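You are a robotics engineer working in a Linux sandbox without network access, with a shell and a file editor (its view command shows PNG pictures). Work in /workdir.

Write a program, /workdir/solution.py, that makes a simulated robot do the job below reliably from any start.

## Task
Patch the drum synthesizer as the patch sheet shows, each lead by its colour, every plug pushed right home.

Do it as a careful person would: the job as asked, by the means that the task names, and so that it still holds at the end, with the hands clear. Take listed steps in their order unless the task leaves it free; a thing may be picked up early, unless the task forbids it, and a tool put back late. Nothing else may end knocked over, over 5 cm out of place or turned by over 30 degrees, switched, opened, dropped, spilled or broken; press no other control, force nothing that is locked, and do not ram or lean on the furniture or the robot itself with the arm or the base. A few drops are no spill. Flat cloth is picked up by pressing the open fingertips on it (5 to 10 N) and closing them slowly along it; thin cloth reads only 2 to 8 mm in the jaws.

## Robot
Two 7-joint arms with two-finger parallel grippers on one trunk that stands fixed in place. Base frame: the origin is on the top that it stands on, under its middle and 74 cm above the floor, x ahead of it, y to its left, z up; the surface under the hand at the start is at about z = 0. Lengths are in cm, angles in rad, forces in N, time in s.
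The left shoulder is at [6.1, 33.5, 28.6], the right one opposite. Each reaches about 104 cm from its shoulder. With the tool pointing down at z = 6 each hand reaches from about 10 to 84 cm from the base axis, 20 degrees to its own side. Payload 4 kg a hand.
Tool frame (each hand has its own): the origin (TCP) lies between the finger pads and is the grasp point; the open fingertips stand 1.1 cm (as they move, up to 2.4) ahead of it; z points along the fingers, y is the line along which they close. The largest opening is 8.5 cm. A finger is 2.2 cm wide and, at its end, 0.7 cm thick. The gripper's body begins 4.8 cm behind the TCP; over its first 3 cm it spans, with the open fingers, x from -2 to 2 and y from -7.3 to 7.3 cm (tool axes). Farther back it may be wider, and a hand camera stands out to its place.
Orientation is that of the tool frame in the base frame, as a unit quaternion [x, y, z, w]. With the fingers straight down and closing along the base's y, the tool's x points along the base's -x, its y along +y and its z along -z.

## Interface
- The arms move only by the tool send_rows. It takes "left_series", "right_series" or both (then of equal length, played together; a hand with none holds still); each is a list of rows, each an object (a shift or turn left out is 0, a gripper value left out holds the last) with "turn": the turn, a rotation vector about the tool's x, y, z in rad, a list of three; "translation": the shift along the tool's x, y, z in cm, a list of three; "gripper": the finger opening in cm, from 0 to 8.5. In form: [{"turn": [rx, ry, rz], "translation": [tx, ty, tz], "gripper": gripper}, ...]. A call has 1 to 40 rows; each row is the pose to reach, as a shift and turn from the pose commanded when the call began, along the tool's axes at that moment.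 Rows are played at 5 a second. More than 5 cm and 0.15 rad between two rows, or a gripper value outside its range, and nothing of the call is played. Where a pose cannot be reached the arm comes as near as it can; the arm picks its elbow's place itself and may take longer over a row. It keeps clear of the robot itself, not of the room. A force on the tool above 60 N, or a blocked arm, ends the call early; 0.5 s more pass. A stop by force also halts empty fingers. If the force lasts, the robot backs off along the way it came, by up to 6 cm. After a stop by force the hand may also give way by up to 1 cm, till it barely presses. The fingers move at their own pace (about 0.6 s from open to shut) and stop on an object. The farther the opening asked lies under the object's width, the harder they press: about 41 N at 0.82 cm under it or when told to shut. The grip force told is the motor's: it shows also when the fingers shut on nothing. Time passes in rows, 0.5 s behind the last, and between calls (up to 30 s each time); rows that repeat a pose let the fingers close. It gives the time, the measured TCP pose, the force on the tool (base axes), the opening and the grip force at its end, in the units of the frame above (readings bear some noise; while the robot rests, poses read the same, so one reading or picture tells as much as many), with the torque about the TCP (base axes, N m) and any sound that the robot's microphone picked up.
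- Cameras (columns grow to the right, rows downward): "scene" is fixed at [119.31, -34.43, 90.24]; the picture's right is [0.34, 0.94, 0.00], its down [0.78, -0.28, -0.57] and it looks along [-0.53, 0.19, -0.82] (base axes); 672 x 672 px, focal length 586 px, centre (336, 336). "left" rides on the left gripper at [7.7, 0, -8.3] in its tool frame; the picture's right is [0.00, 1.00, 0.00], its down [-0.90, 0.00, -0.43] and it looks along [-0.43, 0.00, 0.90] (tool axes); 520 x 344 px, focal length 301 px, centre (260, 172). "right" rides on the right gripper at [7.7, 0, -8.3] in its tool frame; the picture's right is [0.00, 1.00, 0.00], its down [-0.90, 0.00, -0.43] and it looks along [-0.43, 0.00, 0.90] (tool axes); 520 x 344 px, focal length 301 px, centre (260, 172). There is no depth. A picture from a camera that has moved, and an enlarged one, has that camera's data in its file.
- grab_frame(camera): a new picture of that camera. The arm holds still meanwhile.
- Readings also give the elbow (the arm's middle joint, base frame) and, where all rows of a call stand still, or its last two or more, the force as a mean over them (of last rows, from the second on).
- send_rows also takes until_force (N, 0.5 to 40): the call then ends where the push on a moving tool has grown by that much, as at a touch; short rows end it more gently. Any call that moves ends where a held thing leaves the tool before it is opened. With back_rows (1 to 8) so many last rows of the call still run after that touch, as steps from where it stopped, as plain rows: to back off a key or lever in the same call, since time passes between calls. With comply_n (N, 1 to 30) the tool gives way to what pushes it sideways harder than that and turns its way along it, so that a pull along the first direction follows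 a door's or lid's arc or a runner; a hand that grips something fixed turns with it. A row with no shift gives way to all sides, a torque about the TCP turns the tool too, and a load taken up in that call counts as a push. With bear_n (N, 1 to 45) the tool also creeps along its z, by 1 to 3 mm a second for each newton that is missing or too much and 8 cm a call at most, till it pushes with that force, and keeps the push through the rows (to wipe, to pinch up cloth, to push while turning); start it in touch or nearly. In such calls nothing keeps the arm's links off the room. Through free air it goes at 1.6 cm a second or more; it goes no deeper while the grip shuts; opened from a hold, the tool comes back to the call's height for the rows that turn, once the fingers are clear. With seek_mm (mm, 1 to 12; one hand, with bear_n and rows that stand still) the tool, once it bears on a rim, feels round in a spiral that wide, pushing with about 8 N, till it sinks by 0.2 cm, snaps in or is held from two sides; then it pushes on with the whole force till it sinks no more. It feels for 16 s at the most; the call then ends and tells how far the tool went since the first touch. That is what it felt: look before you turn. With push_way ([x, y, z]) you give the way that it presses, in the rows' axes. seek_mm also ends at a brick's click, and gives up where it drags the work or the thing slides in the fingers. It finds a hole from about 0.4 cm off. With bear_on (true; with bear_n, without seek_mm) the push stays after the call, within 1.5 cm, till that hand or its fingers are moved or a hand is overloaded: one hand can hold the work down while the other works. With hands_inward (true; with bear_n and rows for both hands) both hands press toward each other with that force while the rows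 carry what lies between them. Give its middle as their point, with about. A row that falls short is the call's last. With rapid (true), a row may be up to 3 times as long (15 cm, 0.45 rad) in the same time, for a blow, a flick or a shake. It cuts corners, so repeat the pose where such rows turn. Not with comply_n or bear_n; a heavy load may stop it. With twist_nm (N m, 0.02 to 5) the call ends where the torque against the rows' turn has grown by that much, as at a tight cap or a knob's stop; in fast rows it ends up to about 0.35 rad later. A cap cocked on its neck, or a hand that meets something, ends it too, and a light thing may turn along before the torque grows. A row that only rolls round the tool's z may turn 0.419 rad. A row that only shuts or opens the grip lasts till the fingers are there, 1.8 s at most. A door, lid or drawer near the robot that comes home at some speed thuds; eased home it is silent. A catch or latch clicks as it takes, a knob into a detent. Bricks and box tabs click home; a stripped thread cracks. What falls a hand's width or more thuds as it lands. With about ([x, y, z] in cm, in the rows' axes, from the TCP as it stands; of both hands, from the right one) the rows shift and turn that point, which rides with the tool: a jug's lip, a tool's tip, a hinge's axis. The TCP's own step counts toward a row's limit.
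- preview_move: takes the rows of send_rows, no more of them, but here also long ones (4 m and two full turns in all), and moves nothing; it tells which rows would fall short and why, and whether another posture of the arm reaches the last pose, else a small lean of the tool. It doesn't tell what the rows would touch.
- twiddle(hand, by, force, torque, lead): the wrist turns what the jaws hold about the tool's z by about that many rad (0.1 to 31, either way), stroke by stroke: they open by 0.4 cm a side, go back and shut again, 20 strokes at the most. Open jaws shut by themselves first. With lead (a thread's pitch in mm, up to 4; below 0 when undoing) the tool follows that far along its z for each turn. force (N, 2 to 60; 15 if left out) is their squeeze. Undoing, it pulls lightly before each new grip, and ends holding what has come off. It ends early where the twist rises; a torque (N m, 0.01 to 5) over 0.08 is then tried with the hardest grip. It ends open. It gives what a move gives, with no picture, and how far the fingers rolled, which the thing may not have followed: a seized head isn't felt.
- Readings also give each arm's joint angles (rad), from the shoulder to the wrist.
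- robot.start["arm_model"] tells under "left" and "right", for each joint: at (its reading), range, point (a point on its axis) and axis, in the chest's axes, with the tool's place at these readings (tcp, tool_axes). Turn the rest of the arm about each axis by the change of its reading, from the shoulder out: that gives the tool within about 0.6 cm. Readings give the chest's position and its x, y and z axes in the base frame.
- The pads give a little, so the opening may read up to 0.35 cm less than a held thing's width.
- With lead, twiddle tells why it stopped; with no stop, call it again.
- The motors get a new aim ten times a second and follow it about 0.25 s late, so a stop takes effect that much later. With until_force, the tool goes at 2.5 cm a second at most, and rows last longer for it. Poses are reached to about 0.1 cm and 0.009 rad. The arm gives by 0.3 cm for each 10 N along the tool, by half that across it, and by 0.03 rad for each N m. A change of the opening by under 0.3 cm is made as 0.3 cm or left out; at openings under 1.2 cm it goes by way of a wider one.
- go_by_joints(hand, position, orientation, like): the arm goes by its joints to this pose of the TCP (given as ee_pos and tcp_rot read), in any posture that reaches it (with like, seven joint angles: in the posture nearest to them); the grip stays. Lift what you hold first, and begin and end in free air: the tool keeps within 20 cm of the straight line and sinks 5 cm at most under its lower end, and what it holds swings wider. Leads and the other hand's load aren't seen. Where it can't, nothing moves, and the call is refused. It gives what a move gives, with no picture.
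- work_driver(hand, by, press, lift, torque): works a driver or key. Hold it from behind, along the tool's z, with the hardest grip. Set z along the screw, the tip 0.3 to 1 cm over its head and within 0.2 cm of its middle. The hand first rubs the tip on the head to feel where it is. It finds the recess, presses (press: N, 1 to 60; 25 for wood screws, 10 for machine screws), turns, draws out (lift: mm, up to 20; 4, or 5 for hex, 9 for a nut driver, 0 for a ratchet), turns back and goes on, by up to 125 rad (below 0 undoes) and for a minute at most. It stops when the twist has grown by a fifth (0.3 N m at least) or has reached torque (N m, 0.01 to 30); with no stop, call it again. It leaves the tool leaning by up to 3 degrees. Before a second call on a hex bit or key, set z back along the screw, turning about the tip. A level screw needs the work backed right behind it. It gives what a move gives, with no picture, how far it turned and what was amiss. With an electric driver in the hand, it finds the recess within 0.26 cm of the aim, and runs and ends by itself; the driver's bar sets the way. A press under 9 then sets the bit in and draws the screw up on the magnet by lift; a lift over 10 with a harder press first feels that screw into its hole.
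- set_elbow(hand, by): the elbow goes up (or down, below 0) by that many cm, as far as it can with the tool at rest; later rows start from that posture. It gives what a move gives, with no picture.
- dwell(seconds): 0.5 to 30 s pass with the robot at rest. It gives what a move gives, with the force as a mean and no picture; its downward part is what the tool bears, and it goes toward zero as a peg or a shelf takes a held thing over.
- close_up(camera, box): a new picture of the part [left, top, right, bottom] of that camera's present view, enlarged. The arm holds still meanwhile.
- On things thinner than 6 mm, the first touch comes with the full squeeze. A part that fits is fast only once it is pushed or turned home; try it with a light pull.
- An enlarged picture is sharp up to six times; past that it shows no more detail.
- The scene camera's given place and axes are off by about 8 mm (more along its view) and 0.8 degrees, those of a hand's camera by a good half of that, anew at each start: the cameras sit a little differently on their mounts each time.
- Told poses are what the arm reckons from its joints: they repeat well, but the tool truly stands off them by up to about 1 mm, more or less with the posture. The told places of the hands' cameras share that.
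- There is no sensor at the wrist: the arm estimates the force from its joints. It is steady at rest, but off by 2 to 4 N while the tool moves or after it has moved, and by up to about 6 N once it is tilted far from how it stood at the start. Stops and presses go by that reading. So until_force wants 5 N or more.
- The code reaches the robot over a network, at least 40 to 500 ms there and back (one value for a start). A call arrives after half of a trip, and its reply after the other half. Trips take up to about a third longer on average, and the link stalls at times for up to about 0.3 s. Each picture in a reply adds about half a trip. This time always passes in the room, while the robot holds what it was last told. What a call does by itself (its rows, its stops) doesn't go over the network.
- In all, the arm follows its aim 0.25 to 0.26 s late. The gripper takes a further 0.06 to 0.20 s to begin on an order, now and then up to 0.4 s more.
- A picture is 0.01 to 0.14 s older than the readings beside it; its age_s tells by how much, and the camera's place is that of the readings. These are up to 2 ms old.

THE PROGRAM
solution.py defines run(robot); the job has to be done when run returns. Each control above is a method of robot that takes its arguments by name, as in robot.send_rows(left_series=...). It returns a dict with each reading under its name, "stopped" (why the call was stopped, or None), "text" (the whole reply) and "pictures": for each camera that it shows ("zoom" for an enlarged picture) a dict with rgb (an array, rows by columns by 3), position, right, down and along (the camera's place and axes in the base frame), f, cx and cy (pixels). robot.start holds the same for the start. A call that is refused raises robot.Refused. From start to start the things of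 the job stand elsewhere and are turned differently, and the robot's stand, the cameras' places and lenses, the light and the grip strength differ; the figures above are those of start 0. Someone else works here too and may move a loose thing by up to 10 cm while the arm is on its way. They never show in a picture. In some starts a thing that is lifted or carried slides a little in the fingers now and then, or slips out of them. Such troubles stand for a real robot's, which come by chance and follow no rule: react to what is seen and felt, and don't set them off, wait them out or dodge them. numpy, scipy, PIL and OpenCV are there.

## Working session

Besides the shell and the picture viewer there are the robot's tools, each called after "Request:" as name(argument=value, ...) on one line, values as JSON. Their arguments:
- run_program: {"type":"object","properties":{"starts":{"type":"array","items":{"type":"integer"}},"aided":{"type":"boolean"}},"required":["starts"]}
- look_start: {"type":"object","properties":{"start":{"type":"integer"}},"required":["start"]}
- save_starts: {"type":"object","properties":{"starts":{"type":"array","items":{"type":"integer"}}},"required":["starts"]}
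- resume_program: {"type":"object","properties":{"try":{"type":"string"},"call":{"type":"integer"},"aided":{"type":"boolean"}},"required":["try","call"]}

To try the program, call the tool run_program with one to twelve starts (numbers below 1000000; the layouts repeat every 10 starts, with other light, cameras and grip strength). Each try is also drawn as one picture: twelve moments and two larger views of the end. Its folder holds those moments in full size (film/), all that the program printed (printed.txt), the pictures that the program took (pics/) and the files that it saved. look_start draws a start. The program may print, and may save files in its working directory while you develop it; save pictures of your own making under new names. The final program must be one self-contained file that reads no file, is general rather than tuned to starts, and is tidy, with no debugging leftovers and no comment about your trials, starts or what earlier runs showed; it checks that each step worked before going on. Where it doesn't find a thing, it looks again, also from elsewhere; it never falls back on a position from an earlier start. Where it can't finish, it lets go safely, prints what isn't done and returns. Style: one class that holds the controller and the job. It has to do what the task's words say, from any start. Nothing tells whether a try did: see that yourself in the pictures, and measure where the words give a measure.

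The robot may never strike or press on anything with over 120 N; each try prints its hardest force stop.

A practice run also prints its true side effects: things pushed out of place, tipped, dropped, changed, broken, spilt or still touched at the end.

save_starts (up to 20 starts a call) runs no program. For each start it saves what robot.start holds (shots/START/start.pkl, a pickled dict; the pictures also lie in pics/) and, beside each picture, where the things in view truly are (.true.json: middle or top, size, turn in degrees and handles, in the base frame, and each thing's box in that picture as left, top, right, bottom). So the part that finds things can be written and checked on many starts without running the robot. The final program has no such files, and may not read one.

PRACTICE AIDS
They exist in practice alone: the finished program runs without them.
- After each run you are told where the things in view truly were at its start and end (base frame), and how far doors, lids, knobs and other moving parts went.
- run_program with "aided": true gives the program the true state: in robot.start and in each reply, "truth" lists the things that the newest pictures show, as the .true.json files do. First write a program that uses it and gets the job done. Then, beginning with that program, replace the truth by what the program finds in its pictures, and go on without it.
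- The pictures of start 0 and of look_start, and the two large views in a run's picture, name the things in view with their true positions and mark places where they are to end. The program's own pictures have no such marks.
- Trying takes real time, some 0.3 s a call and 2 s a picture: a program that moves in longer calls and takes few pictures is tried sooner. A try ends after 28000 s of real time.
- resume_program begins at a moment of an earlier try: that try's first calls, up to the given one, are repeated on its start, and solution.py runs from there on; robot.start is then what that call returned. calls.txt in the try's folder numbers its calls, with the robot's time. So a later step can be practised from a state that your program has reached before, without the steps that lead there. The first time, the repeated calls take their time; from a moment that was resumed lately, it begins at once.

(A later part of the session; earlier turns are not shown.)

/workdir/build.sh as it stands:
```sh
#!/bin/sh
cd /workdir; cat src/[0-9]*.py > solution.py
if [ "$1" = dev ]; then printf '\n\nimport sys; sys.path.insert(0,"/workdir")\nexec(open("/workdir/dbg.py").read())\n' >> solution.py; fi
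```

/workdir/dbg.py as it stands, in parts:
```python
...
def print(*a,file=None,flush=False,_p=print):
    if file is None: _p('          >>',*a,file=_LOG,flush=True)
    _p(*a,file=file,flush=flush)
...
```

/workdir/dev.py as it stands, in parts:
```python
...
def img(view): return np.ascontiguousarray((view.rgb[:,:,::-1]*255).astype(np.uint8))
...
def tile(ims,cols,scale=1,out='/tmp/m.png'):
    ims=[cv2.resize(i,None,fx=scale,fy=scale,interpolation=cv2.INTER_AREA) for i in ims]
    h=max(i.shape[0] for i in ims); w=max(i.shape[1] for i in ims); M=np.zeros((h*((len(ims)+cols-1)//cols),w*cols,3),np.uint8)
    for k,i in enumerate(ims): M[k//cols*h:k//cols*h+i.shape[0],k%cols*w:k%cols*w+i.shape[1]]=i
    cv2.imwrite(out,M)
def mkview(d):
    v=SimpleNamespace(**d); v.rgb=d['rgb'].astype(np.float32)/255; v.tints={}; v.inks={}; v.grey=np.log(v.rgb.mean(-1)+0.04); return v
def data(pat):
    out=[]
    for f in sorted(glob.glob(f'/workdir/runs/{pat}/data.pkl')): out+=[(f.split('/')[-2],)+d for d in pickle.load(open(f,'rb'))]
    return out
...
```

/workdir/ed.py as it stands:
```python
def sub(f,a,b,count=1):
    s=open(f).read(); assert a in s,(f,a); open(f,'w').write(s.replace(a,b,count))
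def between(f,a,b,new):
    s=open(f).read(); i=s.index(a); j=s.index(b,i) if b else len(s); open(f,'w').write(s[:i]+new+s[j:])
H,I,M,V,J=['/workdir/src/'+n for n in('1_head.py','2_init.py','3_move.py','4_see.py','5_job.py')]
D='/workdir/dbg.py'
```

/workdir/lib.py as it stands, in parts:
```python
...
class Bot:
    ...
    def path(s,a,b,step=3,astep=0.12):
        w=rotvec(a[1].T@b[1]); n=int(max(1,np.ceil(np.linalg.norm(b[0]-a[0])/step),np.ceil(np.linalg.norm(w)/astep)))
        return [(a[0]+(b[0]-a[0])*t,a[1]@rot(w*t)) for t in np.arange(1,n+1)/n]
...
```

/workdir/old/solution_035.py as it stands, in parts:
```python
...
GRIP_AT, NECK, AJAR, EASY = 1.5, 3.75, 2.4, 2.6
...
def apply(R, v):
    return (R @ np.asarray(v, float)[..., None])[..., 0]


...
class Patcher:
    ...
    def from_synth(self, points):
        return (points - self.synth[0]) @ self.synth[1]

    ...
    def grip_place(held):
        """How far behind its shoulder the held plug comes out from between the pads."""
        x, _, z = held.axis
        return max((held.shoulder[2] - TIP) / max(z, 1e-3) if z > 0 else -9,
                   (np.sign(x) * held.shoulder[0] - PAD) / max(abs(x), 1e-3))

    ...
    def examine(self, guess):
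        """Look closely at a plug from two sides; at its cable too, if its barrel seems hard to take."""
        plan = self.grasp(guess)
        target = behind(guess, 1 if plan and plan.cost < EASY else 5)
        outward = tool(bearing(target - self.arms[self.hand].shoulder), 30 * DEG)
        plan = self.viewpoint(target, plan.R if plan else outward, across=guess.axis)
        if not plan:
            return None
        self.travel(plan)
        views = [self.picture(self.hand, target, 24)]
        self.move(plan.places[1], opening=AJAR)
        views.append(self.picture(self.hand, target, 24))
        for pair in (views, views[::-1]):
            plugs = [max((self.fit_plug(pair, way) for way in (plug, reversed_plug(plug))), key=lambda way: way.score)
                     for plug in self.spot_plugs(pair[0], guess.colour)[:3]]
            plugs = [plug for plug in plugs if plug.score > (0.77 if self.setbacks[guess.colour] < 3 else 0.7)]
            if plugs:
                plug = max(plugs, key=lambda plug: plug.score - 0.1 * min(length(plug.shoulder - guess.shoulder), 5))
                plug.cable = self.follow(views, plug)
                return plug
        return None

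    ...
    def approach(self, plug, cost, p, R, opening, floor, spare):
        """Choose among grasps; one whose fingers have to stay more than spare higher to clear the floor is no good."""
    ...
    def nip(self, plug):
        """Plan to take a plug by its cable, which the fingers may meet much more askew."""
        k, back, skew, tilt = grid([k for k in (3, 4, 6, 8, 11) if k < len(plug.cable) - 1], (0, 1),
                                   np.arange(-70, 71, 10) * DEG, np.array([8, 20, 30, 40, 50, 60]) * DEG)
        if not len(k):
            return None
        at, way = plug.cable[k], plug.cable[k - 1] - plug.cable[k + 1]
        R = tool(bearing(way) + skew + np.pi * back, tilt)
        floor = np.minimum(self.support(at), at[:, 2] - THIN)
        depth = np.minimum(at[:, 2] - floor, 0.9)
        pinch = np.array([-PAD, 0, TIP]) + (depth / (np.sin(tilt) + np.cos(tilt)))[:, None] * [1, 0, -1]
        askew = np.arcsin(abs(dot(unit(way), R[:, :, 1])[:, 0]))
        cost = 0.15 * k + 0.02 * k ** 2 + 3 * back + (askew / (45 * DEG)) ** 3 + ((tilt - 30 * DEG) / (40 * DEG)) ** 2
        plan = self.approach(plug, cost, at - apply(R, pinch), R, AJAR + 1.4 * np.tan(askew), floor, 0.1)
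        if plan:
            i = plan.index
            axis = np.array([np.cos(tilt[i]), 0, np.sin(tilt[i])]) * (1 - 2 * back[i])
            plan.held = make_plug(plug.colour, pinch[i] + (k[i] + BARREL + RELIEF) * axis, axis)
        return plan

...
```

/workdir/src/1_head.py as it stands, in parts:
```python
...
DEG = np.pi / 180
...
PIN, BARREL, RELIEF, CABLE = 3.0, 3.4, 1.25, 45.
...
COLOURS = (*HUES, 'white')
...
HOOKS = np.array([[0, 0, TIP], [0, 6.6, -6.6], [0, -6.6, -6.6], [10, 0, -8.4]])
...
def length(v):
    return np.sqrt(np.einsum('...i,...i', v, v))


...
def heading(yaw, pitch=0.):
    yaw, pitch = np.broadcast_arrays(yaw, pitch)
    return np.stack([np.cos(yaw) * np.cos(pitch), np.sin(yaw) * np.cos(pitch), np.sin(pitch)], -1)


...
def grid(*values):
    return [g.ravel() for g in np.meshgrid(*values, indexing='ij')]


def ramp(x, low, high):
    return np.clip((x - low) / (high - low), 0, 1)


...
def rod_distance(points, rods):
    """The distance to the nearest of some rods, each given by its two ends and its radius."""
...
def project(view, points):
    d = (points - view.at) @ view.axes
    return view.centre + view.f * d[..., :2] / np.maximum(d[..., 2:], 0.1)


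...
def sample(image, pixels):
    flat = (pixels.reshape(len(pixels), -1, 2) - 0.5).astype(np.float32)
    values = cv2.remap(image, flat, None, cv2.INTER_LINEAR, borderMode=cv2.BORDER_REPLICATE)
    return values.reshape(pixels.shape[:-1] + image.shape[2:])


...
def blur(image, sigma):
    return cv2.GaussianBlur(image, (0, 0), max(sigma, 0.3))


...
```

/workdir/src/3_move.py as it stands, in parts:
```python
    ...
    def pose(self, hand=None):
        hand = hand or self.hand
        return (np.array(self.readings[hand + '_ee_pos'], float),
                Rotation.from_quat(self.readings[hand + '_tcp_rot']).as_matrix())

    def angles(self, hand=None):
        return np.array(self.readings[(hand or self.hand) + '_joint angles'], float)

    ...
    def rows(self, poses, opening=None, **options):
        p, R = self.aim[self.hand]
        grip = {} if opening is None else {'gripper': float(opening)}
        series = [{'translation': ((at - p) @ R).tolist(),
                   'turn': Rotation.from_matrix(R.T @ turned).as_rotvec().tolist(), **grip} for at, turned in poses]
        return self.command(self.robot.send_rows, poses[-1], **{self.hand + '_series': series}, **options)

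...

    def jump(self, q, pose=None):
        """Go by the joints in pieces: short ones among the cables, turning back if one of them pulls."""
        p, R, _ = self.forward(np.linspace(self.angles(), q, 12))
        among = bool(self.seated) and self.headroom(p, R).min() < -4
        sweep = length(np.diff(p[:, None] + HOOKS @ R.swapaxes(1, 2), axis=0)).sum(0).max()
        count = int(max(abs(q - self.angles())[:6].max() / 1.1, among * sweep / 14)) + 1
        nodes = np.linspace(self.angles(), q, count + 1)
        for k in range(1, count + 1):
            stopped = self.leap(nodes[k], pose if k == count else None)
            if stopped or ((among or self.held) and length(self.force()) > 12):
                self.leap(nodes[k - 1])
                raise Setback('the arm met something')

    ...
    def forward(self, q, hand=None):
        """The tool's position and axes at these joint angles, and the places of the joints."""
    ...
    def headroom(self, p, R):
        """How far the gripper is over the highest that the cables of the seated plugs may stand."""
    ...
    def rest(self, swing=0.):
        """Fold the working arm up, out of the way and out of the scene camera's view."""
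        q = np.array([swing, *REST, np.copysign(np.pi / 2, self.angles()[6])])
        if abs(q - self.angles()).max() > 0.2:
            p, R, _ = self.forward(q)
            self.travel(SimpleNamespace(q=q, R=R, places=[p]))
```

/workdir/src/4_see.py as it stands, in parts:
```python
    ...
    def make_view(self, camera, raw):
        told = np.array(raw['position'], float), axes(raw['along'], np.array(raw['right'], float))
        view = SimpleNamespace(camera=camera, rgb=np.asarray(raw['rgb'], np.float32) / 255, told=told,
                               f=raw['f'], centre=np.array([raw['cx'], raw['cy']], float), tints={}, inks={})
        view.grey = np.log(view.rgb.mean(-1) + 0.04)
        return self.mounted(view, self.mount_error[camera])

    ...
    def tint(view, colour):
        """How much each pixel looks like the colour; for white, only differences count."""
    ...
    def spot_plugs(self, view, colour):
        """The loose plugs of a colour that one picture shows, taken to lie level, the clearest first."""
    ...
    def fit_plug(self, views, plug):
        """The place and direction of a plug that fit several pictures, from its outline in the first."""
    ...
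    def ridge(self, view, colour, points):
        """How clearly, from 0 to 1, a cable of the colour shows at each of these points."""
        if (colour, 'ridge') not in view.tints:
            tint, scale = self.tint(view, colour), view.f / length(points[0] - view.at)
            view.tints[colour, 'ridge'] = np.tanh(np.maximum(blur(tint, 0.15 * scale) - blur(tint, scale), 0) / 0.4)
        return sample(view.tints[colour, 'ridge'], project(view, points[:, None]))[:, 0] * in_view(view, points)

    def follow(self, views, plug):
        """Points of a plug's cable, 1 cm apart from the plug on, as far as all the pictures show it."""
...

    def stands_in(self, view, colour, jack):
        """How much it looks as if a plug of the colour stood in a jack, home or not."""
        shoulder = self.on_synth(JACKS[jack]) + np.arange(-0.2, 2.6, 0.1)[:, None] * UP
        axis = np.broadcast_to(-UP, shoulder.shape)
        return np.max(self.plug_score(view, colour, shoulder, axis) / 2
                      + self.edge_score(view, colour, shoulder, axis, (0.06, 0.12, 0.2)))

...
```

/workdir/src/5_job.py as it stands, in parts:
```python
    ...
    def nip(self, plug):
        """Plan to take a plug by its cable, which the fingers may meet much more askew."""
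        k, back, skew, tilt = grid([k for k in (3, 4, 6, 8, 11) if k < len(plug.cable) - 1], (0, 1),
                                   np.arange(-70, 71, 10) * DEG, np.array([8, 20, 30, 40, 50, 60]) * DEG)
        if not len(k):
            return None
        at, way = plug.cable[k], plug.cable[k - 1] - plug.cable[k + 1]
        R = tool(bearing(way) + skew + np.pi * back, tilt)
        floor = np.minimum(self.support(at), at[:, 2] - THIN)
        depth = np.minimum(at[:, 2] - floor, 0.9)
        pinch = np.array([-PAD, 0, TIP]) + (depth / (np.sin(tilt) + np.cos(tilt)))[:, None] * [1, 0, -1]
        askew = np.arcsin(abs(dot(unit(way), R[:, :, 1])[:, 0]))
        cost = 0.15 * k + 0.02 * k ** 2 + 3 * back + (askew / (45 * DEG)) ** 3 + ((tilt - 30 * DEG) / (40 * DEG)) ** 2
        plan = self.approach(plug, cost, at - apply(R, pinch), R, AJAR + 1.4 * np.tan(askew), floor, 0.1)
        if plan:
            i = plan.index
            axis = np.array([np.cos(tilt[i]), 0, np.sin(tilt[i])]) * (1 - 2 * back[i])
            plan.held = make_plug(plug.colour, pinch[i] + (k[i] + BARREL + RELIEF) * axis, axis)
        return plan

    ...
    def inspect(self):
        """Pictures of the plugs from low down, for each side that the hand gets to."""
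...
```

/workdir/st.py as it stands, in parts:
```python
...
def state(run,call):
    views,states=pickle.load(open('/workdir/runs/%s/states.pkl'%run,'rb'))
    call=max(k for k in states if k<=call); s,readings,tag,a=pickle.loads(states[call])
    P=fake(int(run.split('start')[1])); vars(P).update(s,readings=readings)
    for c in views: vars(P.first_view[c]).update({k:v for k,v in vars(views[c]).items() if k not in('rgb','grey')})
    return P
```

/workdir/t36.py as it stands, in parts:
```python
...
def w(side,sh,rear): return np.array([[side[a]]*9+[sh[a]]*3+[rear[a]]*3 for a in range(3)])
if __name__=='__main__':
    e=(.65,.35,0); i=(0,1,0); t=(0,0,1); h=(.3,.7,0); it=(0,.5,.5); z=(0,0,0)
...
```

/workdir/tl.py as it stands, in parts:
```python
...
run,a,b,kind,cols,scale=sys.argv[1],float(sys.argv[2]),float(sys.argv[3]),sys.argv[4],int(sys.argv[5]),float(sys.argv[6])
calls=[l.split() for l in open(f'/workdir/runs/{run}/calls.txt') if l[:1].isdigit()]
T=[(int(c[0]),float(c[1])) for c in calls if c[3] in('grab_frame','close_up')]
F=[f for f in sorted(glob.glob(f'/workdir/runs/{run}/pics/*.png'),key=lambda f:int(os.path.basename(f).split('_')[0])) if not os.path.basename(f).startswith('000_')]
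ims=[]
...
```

```bash
cd /workdir && cat st.py; grep -c "nipped" runs/03[23]_start*/log.txt | tr '\n' ' '; echo; grep -h "nipped" runs/03[23]_start*/log.txt | awk '{print $NF}' | tr '\n' ' '; echo; grep -c "lay_down" runs/03[23]_start*/log.txt | sed 's/runs.//;s/.log.txt//' | tr '\n' ' '; echo; grep -h "FORCE" runs/03[23]_start*/log.txt | head -40; sed -n 112,136p runs/035_start81/calls.txt | tr '\n' ';'
```

```text
from dev import *
def state(run,call):
    views,states=pickle.load(open('/workdir/runs/%s/states.pkl'%run,'rb'))
    call=max(k for k in states if k<=call); s,readings,tag,a=pickle.loads(states[call])
    P=fake(int(run.split('start')[1])); vars(P).update(s,readings=readings)
    for c in views: vars(P.first_view[c]).update({k:v for k,v in vars(views[c]).items() if k not in('rgb','grey')})
    return P
runs/032_start60/log.txt:0 runs/032_start61/log.txt:3 runs/032_start62/log.txt:1 runs/032_start63/log.txt:1 runs/032_start64/log.txt:2 runs/032_start65/log.txt:1 runs/032_start66/log.txt:0 runs/032_start67/log.txt:0 runs/032_start68/log.txt:0 runs/032_start69/log.txt:3 runs/033_start70/log.txt:0 runs/033_start71/log.txt:2 runs/033_start72/log.txt:0 runs/033_start73/log.txt:0 runs/033_start74/log.txt:0 runs/033_start75/log.txt:0 runs/033_start76/log.txt:0 runs/033_start77/log.txt:0 runs/033_start78/log.txt:0 runs/033_start79/log.txt:4 
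w0.28 w0.28 w0.28 w0.27 w0.35 w0.33 w0.33 w0.31 w0.32 w0.32 w0.32 w0.32 w0.32 w0.32 w0.32 w0.32 w0.36 
032_start60:0 032_start61:6 032_start62:4 032_start63:1 032_start64:2 032_start65:1 032_start66:0 032_start67:0 032_start68:1 032_start69:3 033_start70:0 033_start71:2 033_start72:0 033_start73:0 033_start74:0 033_start75:0 033_start76:0 033_start77:0 033_start78:1 033_start79:5 
 224   417    FORCE 25 after leap [20. 16. 17.]
 230   427    FORCE 25 after leap [22.  2. 10.]
 111   192    FORCE 16 after leap [-12.   4.  22.]
 113   196    FORCE 14 after leap [-17.  -9.  10.]
 114   199    FORCE 23 after leap [-12.   4.  21.]
 624  1156    FORCE 26 after leap [-34.   7.   9.]
112 191.3 s grab_frame;113 191.7 s close_up;114 192.2 s close_up;115 192.7 s close_up;116 193.1 s close_up;117 193.6 s close_up;118 194.1 s close_up;119 194.7 s close_up;120 198.5 s go_by_joints;121 201.6 s go_by_joints;122 201.7 s close_up;123 203.4 s send_rows;124 203.6 s close_up;125 209.2 s go_by_joints;126 211.1 s send_rows;127 212.1 s send_rows;128 212.2 s grab_frame;129 214.3 s send_rows;130 216.5 s send_rows;131 217.8 s send_rows;132 223.0 s send_rows;133 226.3 s go_by_joints;134 228.2 s go_by_joints;135 229.9 s go_by_joints;136 232.1 s send_rows;
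```

```bash
cd /workdir && cat > t60.py <<'E'
from st import *
import os
def pics(run):
    calls=[l.split() for l in open(f'/workdir/runs/{run}/calls.txt') if l[:1].isdigit()]
    T=[int(c[0]) for c in calls if c[3] in('grab_frame','close_up')]
    F=[f for f in sorted(glob.glob(f'/workdir/runs/{run}/pics/*.png'),key=lambda f:int(os.path.basename(f).split('_')[0])) if not os.path.basename(f).startswith('000_')]
    return dict(zip(T,F))
def cross(P,views,plug):
    ring=np.vstack([r*heading(np.arange(0,360,30)*DEG) for r in(0.7,1.4,2.1)])
    pts=(plug.cable[:,None]+ring).reshape(-1,3)
    return {c:np.min([P.ridge(v,c,pts).reshape(len(plug.cable),-1).max(1) for v in views],0) for c in COLOURS if c!=plug.colour}
if __name__=='__main__':
    ims=[]
    for run in ('032_start61','032_start62','032_start64','032_start69','033_start71','033_start79'):
        P=state(run,10**6)
        for d in data(run):
            if d[1]!='lying' or d[3] is None or len(d[3].cable)<5: continue
            plug=d[3]; P.synth,P.mat,P.sheet=d[6]; views=[mkview(v) for v in d[5]]
            if length(d[2].shoulder-plug.shoulder)>99: continue
            C=cross(P,views,plug); im=img(views[0]); m=np.max(list(C.values()),0); who=np.argmax(list(C.values()),0)
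            for k,pt in enumerate(plug.cable):
                u=project(views[0],pt).astype(int); cv2.putText(im,'%s%d'%(list(C)[who[k]][0],min(m[k]*10,9)),(u[0]+3,u[1]),0,0.45,(255,255,0),1)
            if len(plug.cable)>=9: ims.append(im)
    print(len(ims)); tile(ims[::max(1,len(ims)//12)][:12],4,0.85)
E
python3 t60.py
```

```text
71
```

View /tmp/m.png

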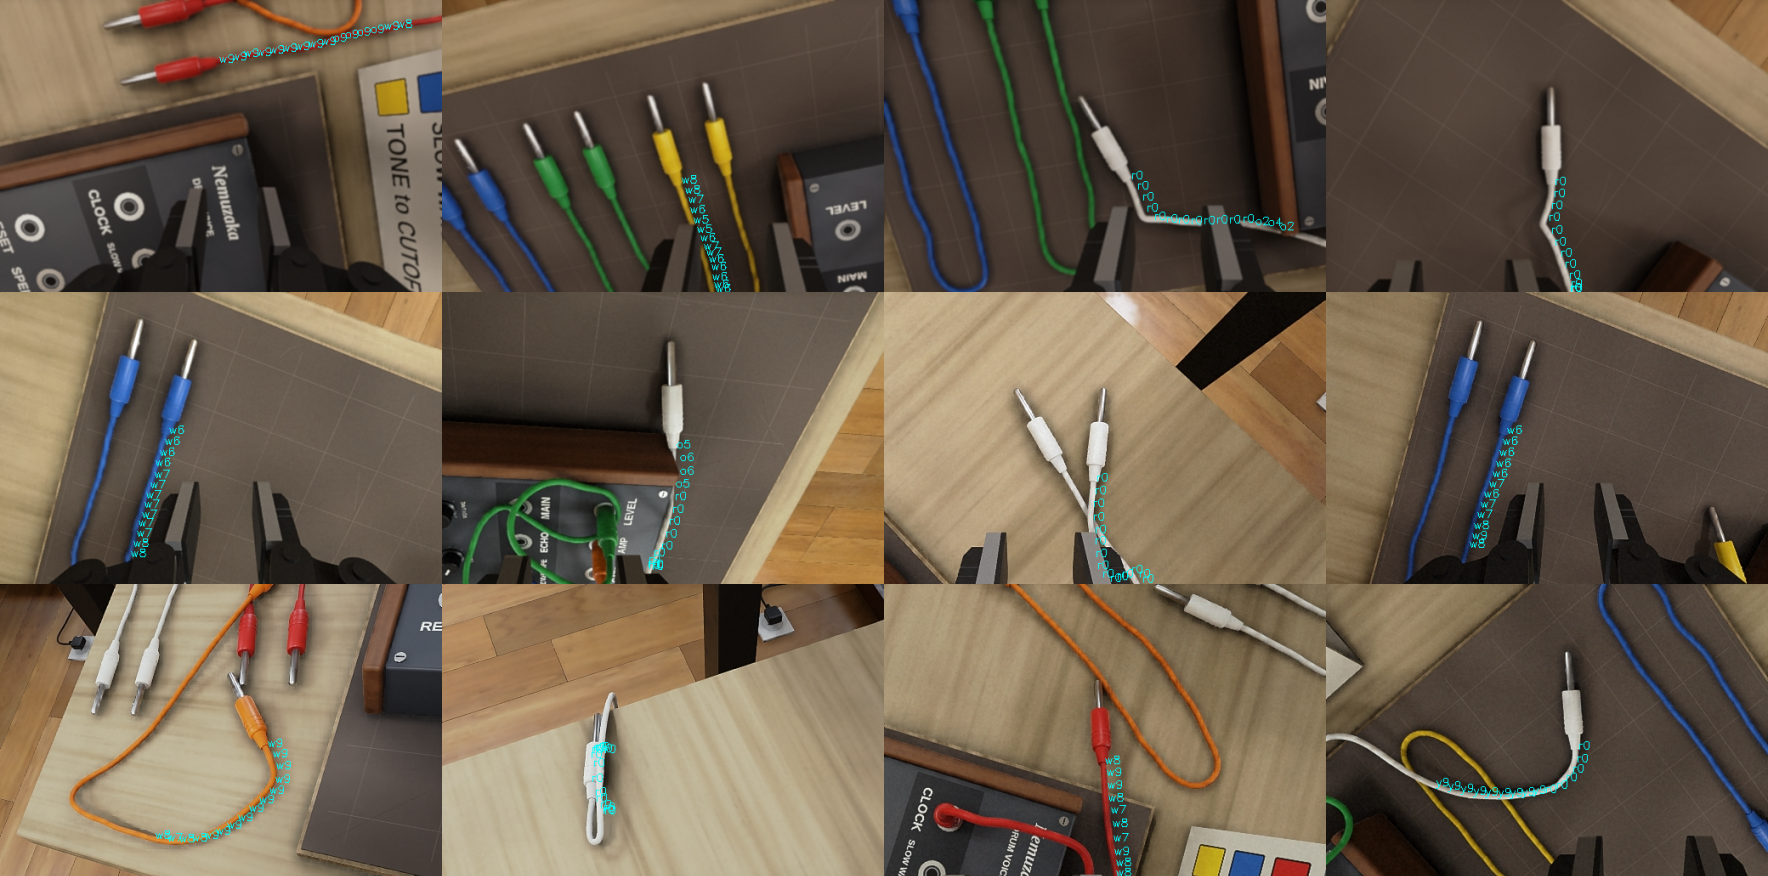

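```bash
cd /workdir && python3 - <<'E'
from ed import *
sub(V,'''    def stands_in(self, view, colour, jack):''','''    def crossings(self, views, plug):
        """How clearly, from 0 to 1, another lead shows within a finger's reach of each point of a plug's cable."""
        reach, yaw = grid((0.5, 1, 1.5, 2), np.arange(0, 360, 15) * DEG)
        points, seen = plug.cable[:, None] + reach[:, None] * heading(yaw), []
        for view in views:
            scale = view.f / length(plug.shoulder - view.at)
            disc = cv2.getStructuringElement(cv2.MORPH_ELLIPSE, (int(0.9 * scale) | 1,) * 2)
            lines = np.max([cv2.morphologyEx(blur(self.tint(view, colour), 0.1 * scale), cv2.MORPH_TOPHAT, disc)
                            for colour in self.patch if colour != plug.colour] + [0 * view.grey], 0)
            seen.append(sample(lines, project(view, points)).max(1))
        return ramp(np.min(seen, 0), 0.5, 0.8)

    def stands_in(self, view, colour, jack):''')
E
./build.sh; cat > t61.py <<'E'
from t60 import *
def show(P,views,plug):
    m=P.crossings(views,plug); im=img(views[0])
    for k,pt in enumerate(plug.cable):
        u=project(views[0],pt).astype(int); cv2.putText(im,'%d'%(min(m[k]*10,9)),(u[0]+5,u[1]),0,0.45,(255,255,0),1)
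    return im,m
ims=[];hit=[]
for run in ('032_start61','032_start62','032_start64','032_start69','033_start71','033_start79'):
    P=state(run,10**6)
    for d in data(run):
        if d[1]!='lying' or d[3] is None or len(d[3].cable)<7: continue
        plug=d[3]; P.synth,P.mat,P.sheet=d[6]; views=[mkview(v) for v in d[5]]
        im,m=show(P,views,plug); (hit if m[2:12].max()>0.4 else ims).append(im)
P=state('033_start71',10**6); F=pics('035_start81'); P.mount_error={c:np.zeros(6) for c in P.mount_error}
views=[P.make_view('left',raw(F[k])) for k in (122,124)]
p=max((P.fit_plug(views,g) for g in P.spot_plugs(views[0],'red')[:3]),key=lambda p:p.score); p.cable=P.follow(views,p)
print(len(ims),len(hit)); tile([show(P,views,p)[0],show(P,views[::-1],p)[0]]+hit[::max(1,len(hit)//14)][:14],4,0.85)
E
python3 t61.py
```

```text
54 27
```

View /tmp/m.png

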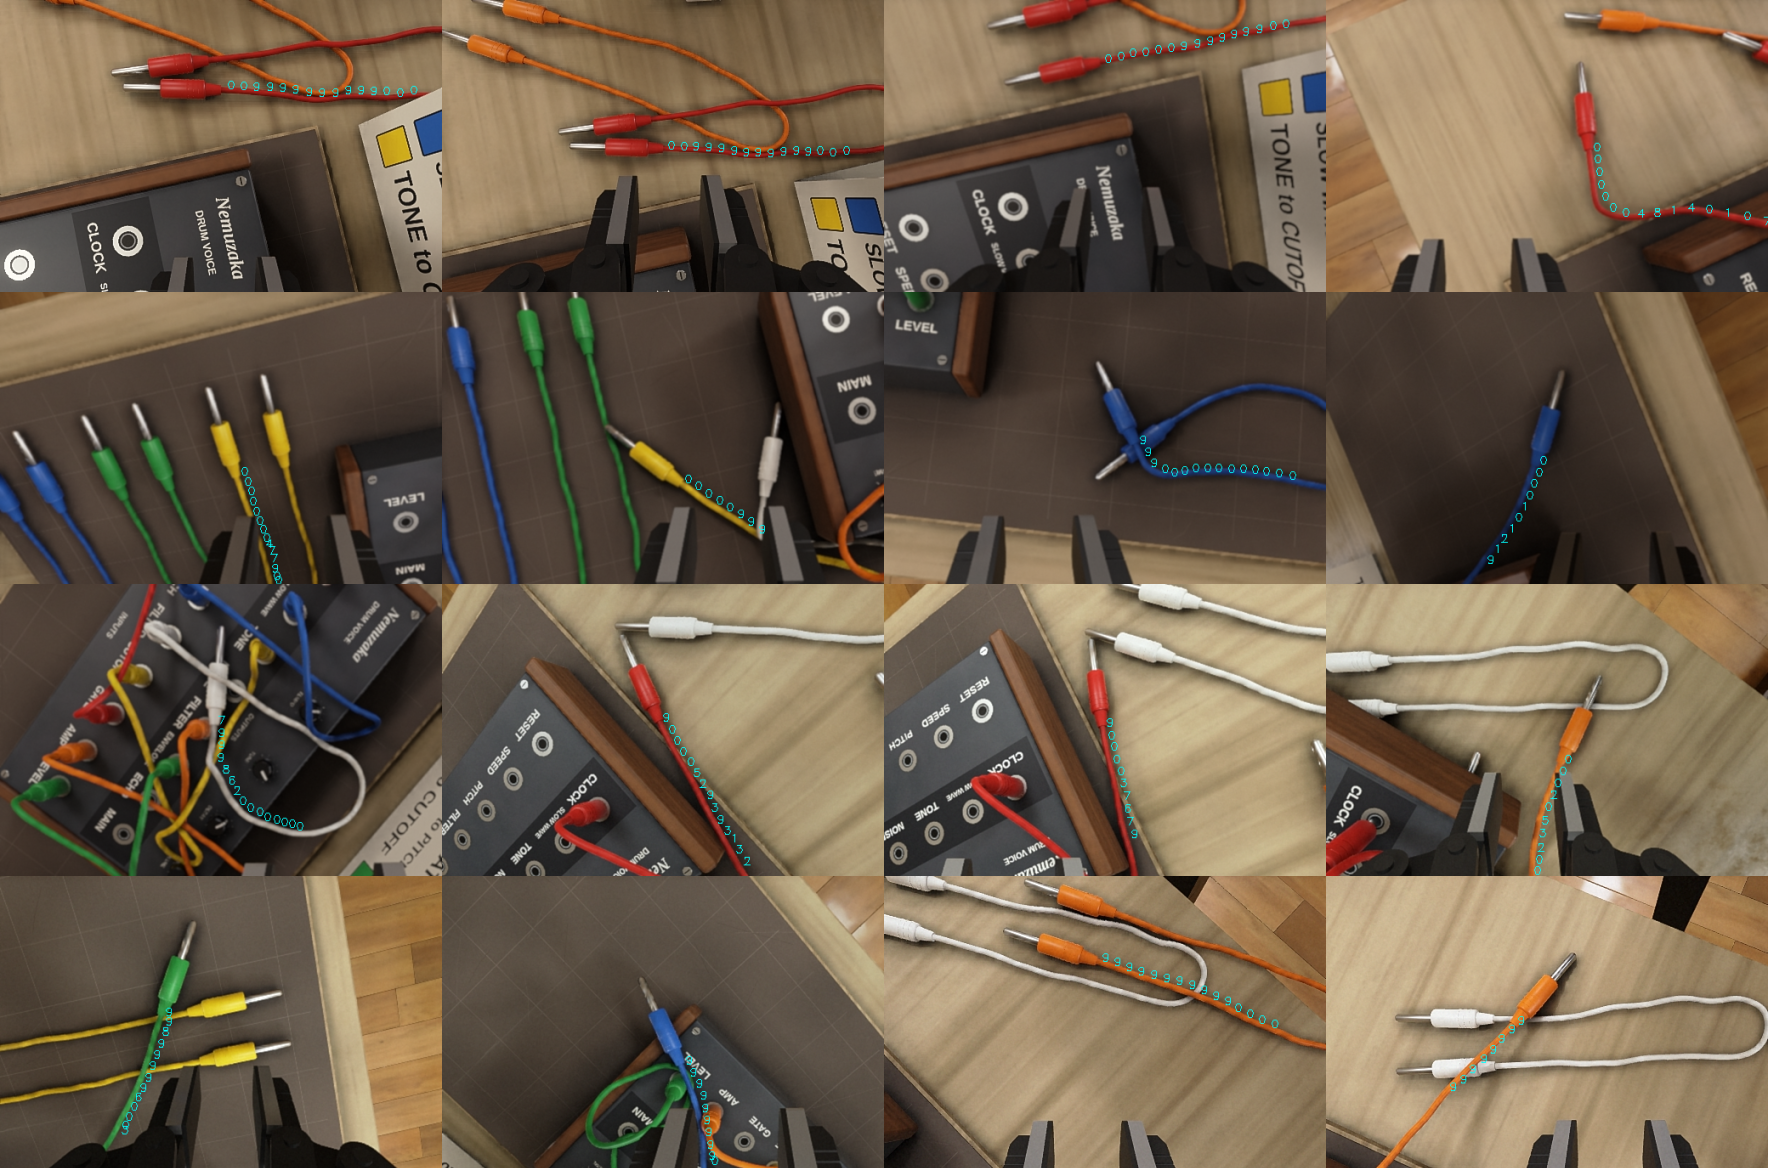

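```bash
cd /workdir && python3 - <<'E'
from ed import *
sub(J,'''                plug.cable = self.follow(views, plug)
''','''                plug.cable = self.follow(views, plug)
                plug.crossed = self.crossings(views, plug)
''')
sub(J,'''        """Plan to take a plug by its cable, which the fingers may meet much more askew."""''','''        """Plan to take a plug by its cable, which the fingers may meet much more askew, away from other leads."""''')
sub(J,'''        plan = self.approach(plug, cost, at - apply(R, pinch), R, AJAR + 1.4''','''        cost += 4 * plug.crossed[k]
        plan = self.approach(plug, cost, at - apply(R, pinch), R, AJAR + 1.4''')
E
./build.sh; cat > t62.py <<'E'
from t60 import *
P=state('033_start71',10**6); F=pics('035_start81'); P.mount_error={c:np.zeros(6) for c in P.mount_error}
views=[P.make_view('left',raw(F[k])) for k in (122,124)]
G=[P.fit_plug(views,g) for g in P.spot_plugs(views[0],'red')[:2]]
P.seated={5,15}; P.held=None; P.loose={c:[] for c in COLOURS}; P.loose['red']=G
for p in G:
    p.cable=P.follow(views,p); p.crossed=P.crossings(views,p)
    print(P.from_synth(p.shoulder),p.score,p.crossed.round(1))
    for f in (P.grasp,P.nip,P.shove):
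        pl=f(p); print(' ',f.__name__,pl and (round(pl.cost,1),pl.held and round(P.grip_place(pl.held),1)))
E
python3 t62.py; python3 tl.py 035_start81 0 235 scene 4 0.65
```

```text
[-25.62   5.9   -6.69] 0.933786557662045 [1.  1.  1.  1.  1.  0.9 0.  1.  1.  1.  1.  1.  1.  0.  0. ]
  grasp None
  nip (np.float64(4.8), np.float64(10.3))
  shove None
[-23.91   6.48  -6.78] 0.9408699099670288 [0.  0.  1.  1.  1.  1.  1.  1.  1.  1.  1.  0.8 0.  0.  0. ]
  grasp None
  nip (np.float64(6.4), np.float64(8.2))
  shove None
480 480 13 (1748, 1748, 3)
```

View /tmp/m.png

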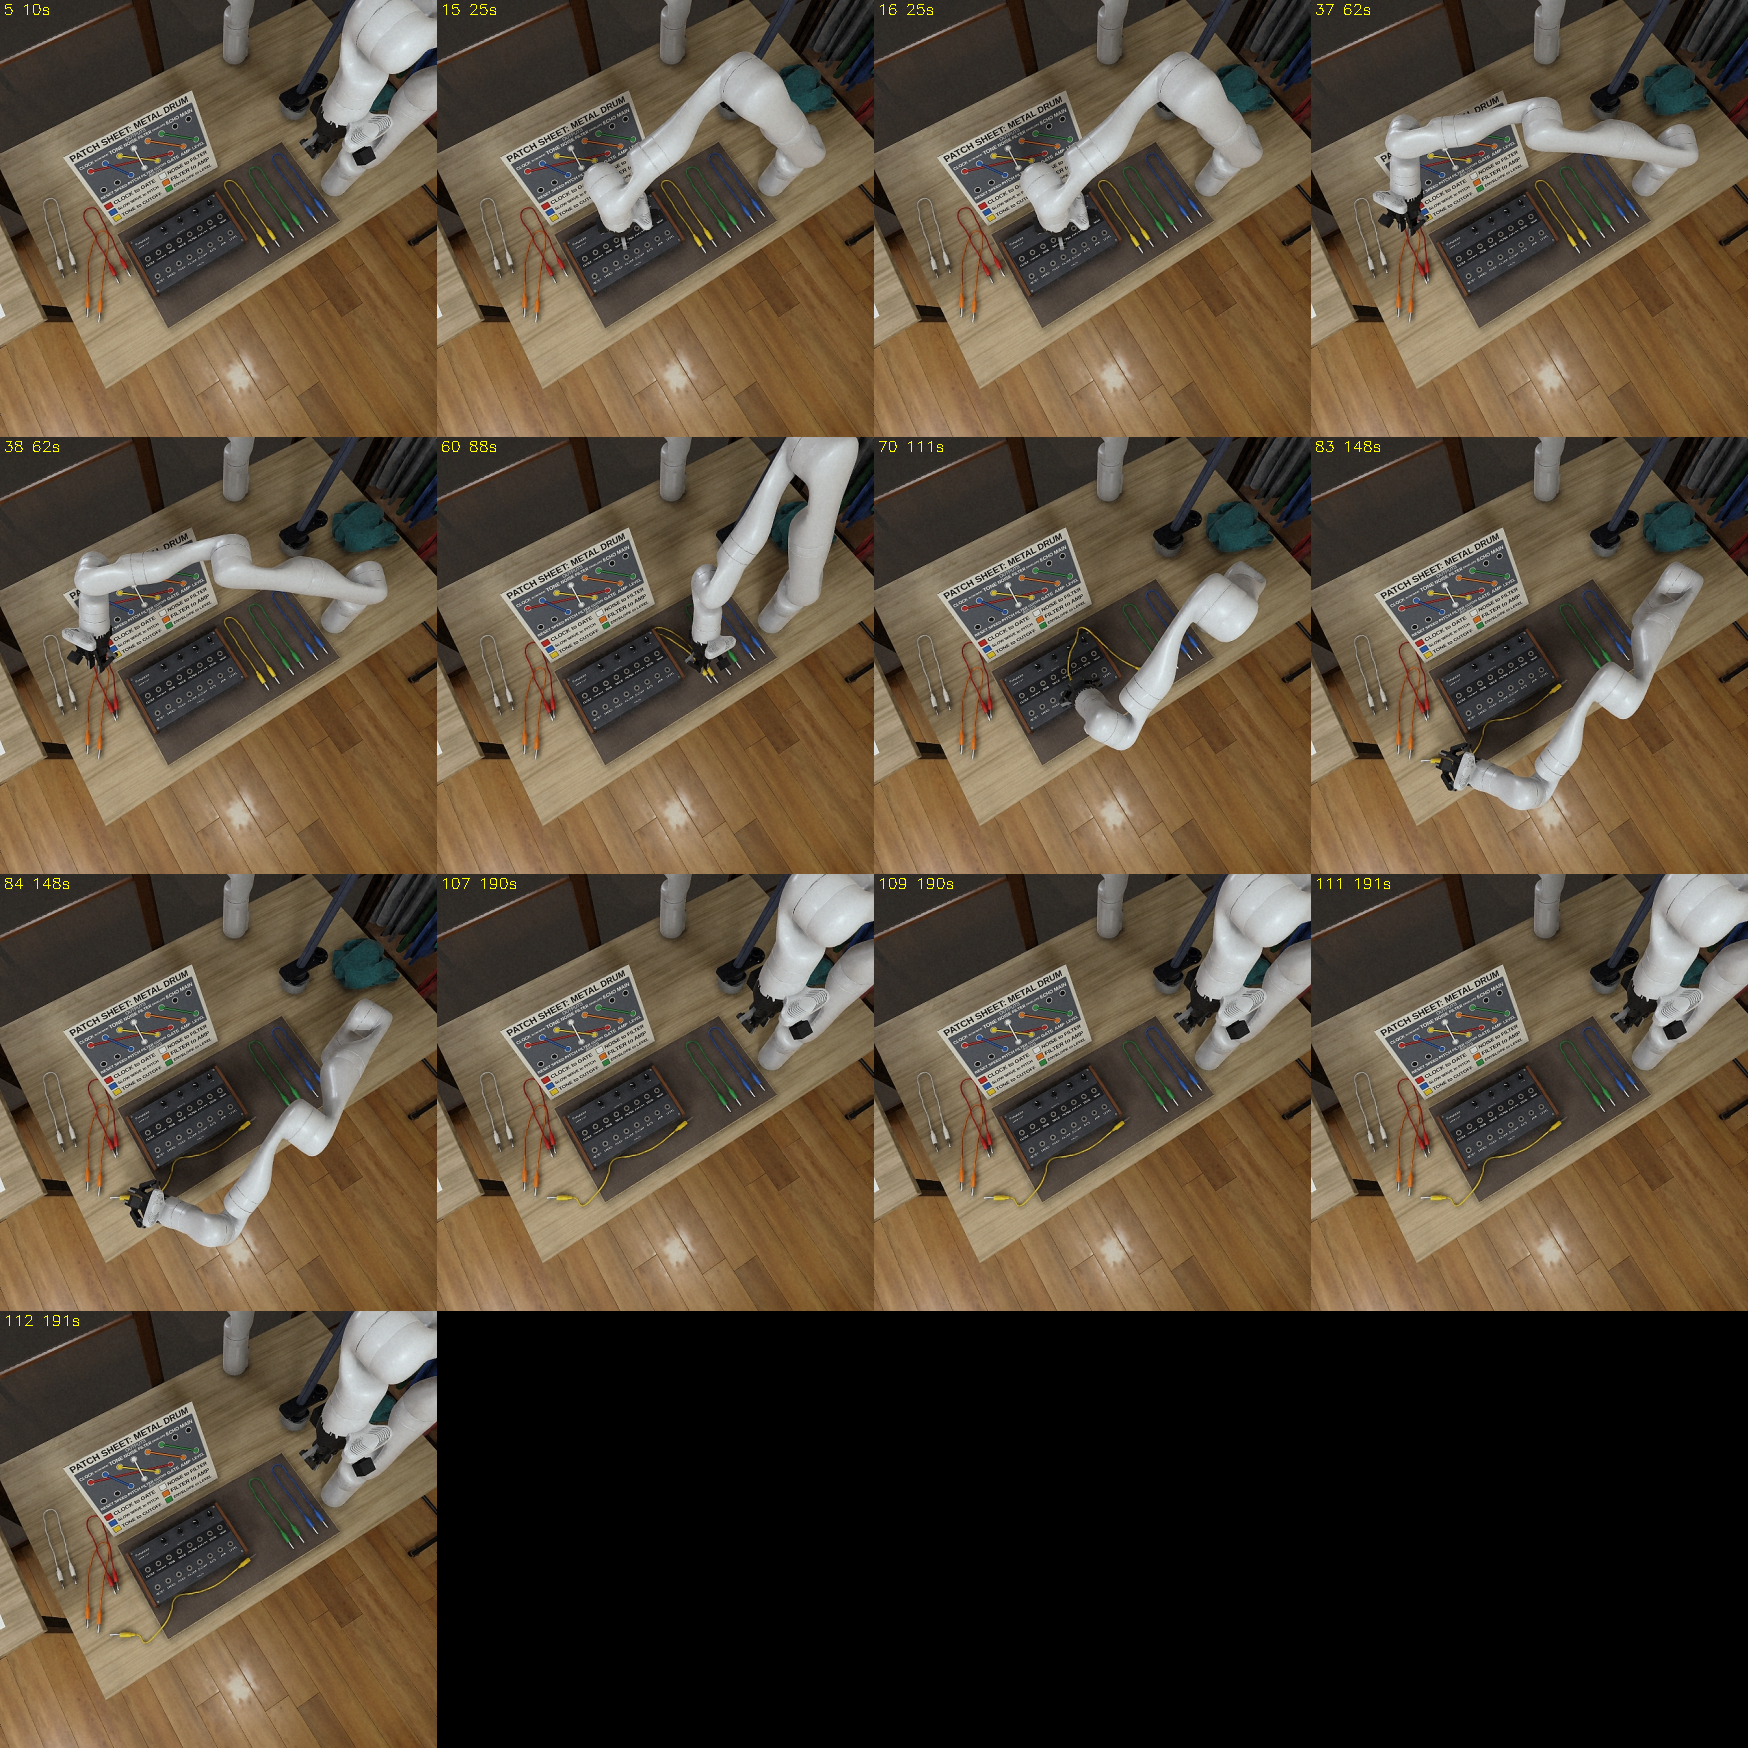

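```bash
cd /workdir && ls runs/036_start81/pics | tail -5; ls runs/037_start81/pics | tail -5; tail -4 runs/036_start81/calls.txt; tail -4 runs/037_start81/calls.txt; python3 - <<'E'
from dev import *
F=[]
for r in ('036','037'):
    F+=sorted(glob.glob(f'/workdir/runs/{r}_start81/pics/*.png'),key=lambda f:int(f.split('/')[-1].split('_')[0]))[-3:]
print(F); tile([cv2.resize(cv2.imread(f),(520,400)) for f in F],3,1)
E
```

```text
162_scene.json
162_scene.png
163_left.json
163_left.png
164_scene.json
164_scene.png
165_left.json
165_left.png
132 223.0 s send_rows
133 226.3 s go_by_joints
134 226.4 s grab_frame
135 226.6 s grab_frame
133 226.3 s go_by_joints
134 228.2 s go_by_joints
135 228.3 s grab_frame
136 228.5 s grab_frame
['/workdir/runs/036_start81/pics/162_scene.png', '/workdir/runs/036_start81/pics/163_left.png', '/workdir/runs/037_start81/pics/164_scene.png', '/workdir/runs/037_start81/pics/165_left.png']
```

View /tmp/m.png

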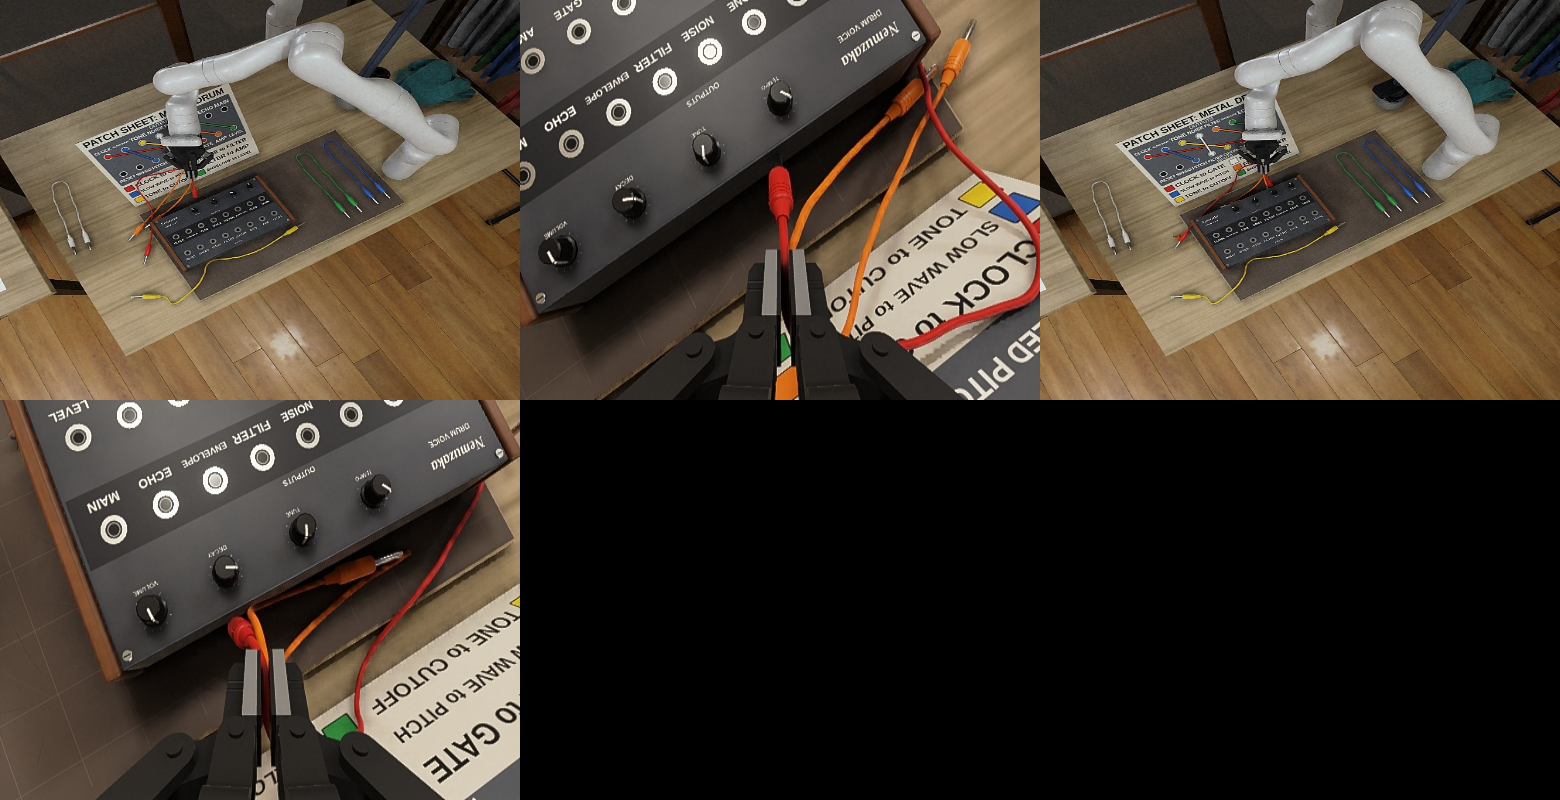

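```bash
cd /workdir && python3 - <<'E'
from ed import *
sub(V,'''        reach, yaw = grid((0.5, 1, 1.5, 2), np.arange(0, 360, 15) * DEG)''','''        reach, yaw = grid((0.4, 0.8, 1.2, 1.6, 2), np.arange(0, 360, 15) * DEG)''')
sub(V,'''            seen.append(sample(lines, project(view, points)).max(1))
        return ramp(np.min(seen, 0), 0.5, 0.8)''','''            seen.append((ramp(sample(lines, project(view, points)), 0.5, 0.8) * ramp(reach, 2.4, 1.2)).max(1))
        return np.min(seen, 0)''')
sub(J,'''grid([k for k in (3, 4, 6, 8, 11) if k < len(plug.cable) - 1], (0, 1),''','''grid([k for k in (3, 4, 5, 6, 8, 11) if k < len(plug.cable) - 1], (0, 1),''')
sub(M,'''    def jump(self, q, pose=None):
        """Go by the joints in pieces: short ones among the cables, turning back if one of them pulls."""
        p, R, _ = self.forward(np.linspace(self.angles(), q, 12))
        among = bool(self.seated) and self.headroom(p, R).min() < -4
        sweep = length(np.diff(p[:, None] + HOOKS @ R.swapaxes(1, 2), axis=0)).sum(0).max()
        count = int(max(abs(q - self.angles())[:6].max() / 1.1, among * sweep / 14)) + 1
        nodes = np.linspace(self.angles(), q, count + 1)
        for k in range(1, count + 1):
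            stopped = self.leap(nodes[k], pose if k == count else None)
''','''    def creep(self, q):
        """Lead the tool slowly along the way that the joints would take it; tell whether something pulled."""
        p, R, _ = self.forward(np.linspace(self.angles(), q, 26)[1:])
        return self.rows(list(zip(p, R)), until_force=15)

    def jump(self, q, pose=None):
        """Go by the joints in pieces: short among the cables, slow with one in the fingers; back if one pulls."""
        p, R, _ = self.forward(np.linspace(self.angles(), q, 12))
        among = bool(self.seated) and self.headroom(p, R).min() < -4
        hauling = bool(self.held) and self.grip_place(self.held) > BARREL + RELIEF
        sweep, way = length(np.diff(p[:, None] + HOOKS @ R.swapaxes(1, 2), axis=0)).sum(0).max(), abs(q - self.angles())
        count = int(max(way[:6].max() / 1.1, among * sweep / 14, hauling * way.max() / 0.5)) + 1
        nodes = np.linspace(self.angles(), q, count + 1)
        for k in range(1, count + 1):
            stopped = (hauling and self.creep(nodes[k])) or self.leap(nodes[k], pose if k == count else None)
''')
E
./build.sh; python3 t62.py; cat > t63.py <<'E'
from st import *
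from multiprocessing import Pool
def one(run):
    P=state(run,10**6); P.held=None; out=[]
    def setq(q):
        p,R,_=P.forward(q); P.readings=dict(P.readings); P.readings.update({P.hand+'_joint angles':q,P.hand+'_ee_pos':p,P.hand+'_tcp_rot':Rotation.from_matrix(R).as_quat(),P.hand+'_wrist_force':[0,0,0]}); P.aim[P.hand]=(p,R)
    path=[]
    def leap(q,pose=None,h=2):
        path.append(P.forward(np.linspace(P.angles(),q,10))[0]); setq(q); return False
    P.leap=leap; P.climb=lambda *a:None; P.picture=lambda *a:None
    tr=P.travel
    def travel(plan):
        path.clear(); a=P.pose()[0]; t=time.time()
        try: tr(plan)
        except Setback as e: out.append((-1,0,0,0,0,0,0)); return
        X=np.vstack(path); d=rod_distance(X*[1,1,0],[(a*[1,1,0],X[-1]*[1,1,0]+1e-3,0)]); i=d.argmax()
        out.append((d[i],*P.from_synth(X[i]),*X[i][:2],time.time()-t))
    P.travel=travel
    for rep in range(3):
        P.rng=np.random.default_rng(rep); P.inspect(); P.rest()
        P.synth=(P.synth[0]+P.rng.normal(0,1,3)*[1,1,0],P.synth[1])
    return run,np.array(out)
if __name__=='__main__':
    for run,o in Pool(4).map(one,[f'033_start{s}' if s!=74 else '032_start64' for s in range(70,80)]):
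        print(run,len(o),'fail',(o[:,0]<0).sum(),'>25:',(o[:,0]>25).sum(),'>35:',(o[:,0]>35).sum(),'worst',o[o[:,0].argmax(),:6].round(0),'t %.1f'%o[:,6].mean())
E
nproc; OMP_NUM_THREADS=1 python3 t63.py
```

```text
[-25.62   5.9   -6.69] 0.933786557662045 [1.  1.  1.  1.  1.  0.3 0.  0.3 1.  1.  1.  1.  0.3 0.  0. ]
  grasp None
  nip (np.float64(4.8), np.float64(10.3))
  shove None
[-23.91   6.48  -6.78] 0.9408699099670288 [0.  0.  0.3 1.  1.  1.  1.  1.  1.  1.  1.  0.3 0.  0.  0. ]
  grasp None
  nip (np.float64(6.3), np.float64(8.4))
  shove None
2
033_start70 15 fail 0 >25: 0 >35: 0 worst [  8.   4.  13.  35.  47. -20.] t 0.0
033_start71 15 fail 0 >25: 3 >35: 2 worst [ 36. -17.  -4.  45.  80.  31.] t 0.1
033_start72 15 fail 0 >25: 0 >35: 0 worst [ 12.  20.  24.  13.  28. -21.] t 0.0
033_start73 15 fail 0 >25: 0 >35: 0 worst [ 15.  22.  27.  13.  27. -27.] t 0.0
032_start64 15 fail 0 >25: 2 >35: 0 worst [28. 45. -8. 23. 46.  7.] t 0.2
033_start75 15 fail 0 >25: 0 >35: 0 worst [  8.   4.  13.  35.  47. -20.] t 0.0
033_start76 15 fail 0 >25: 0 >35: 0 worst [  8.   4.  13.  35.  48. -20.] t 0.0
033_start77 15 fail 0 >25: 0 >35: 0 worst [ 13.  21.  24.  13.  29. -22.] t 0.1
033_start78 15 fail 0 >25: 0 >35: 0 worst [  8.   4.  12.  35.  47. -20.] t 0.0
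033_start79 15 fail 0 >25: 3 >35: 1 worst [ 39. -20.  -6.  44.  82.  34.] t 0.1
```

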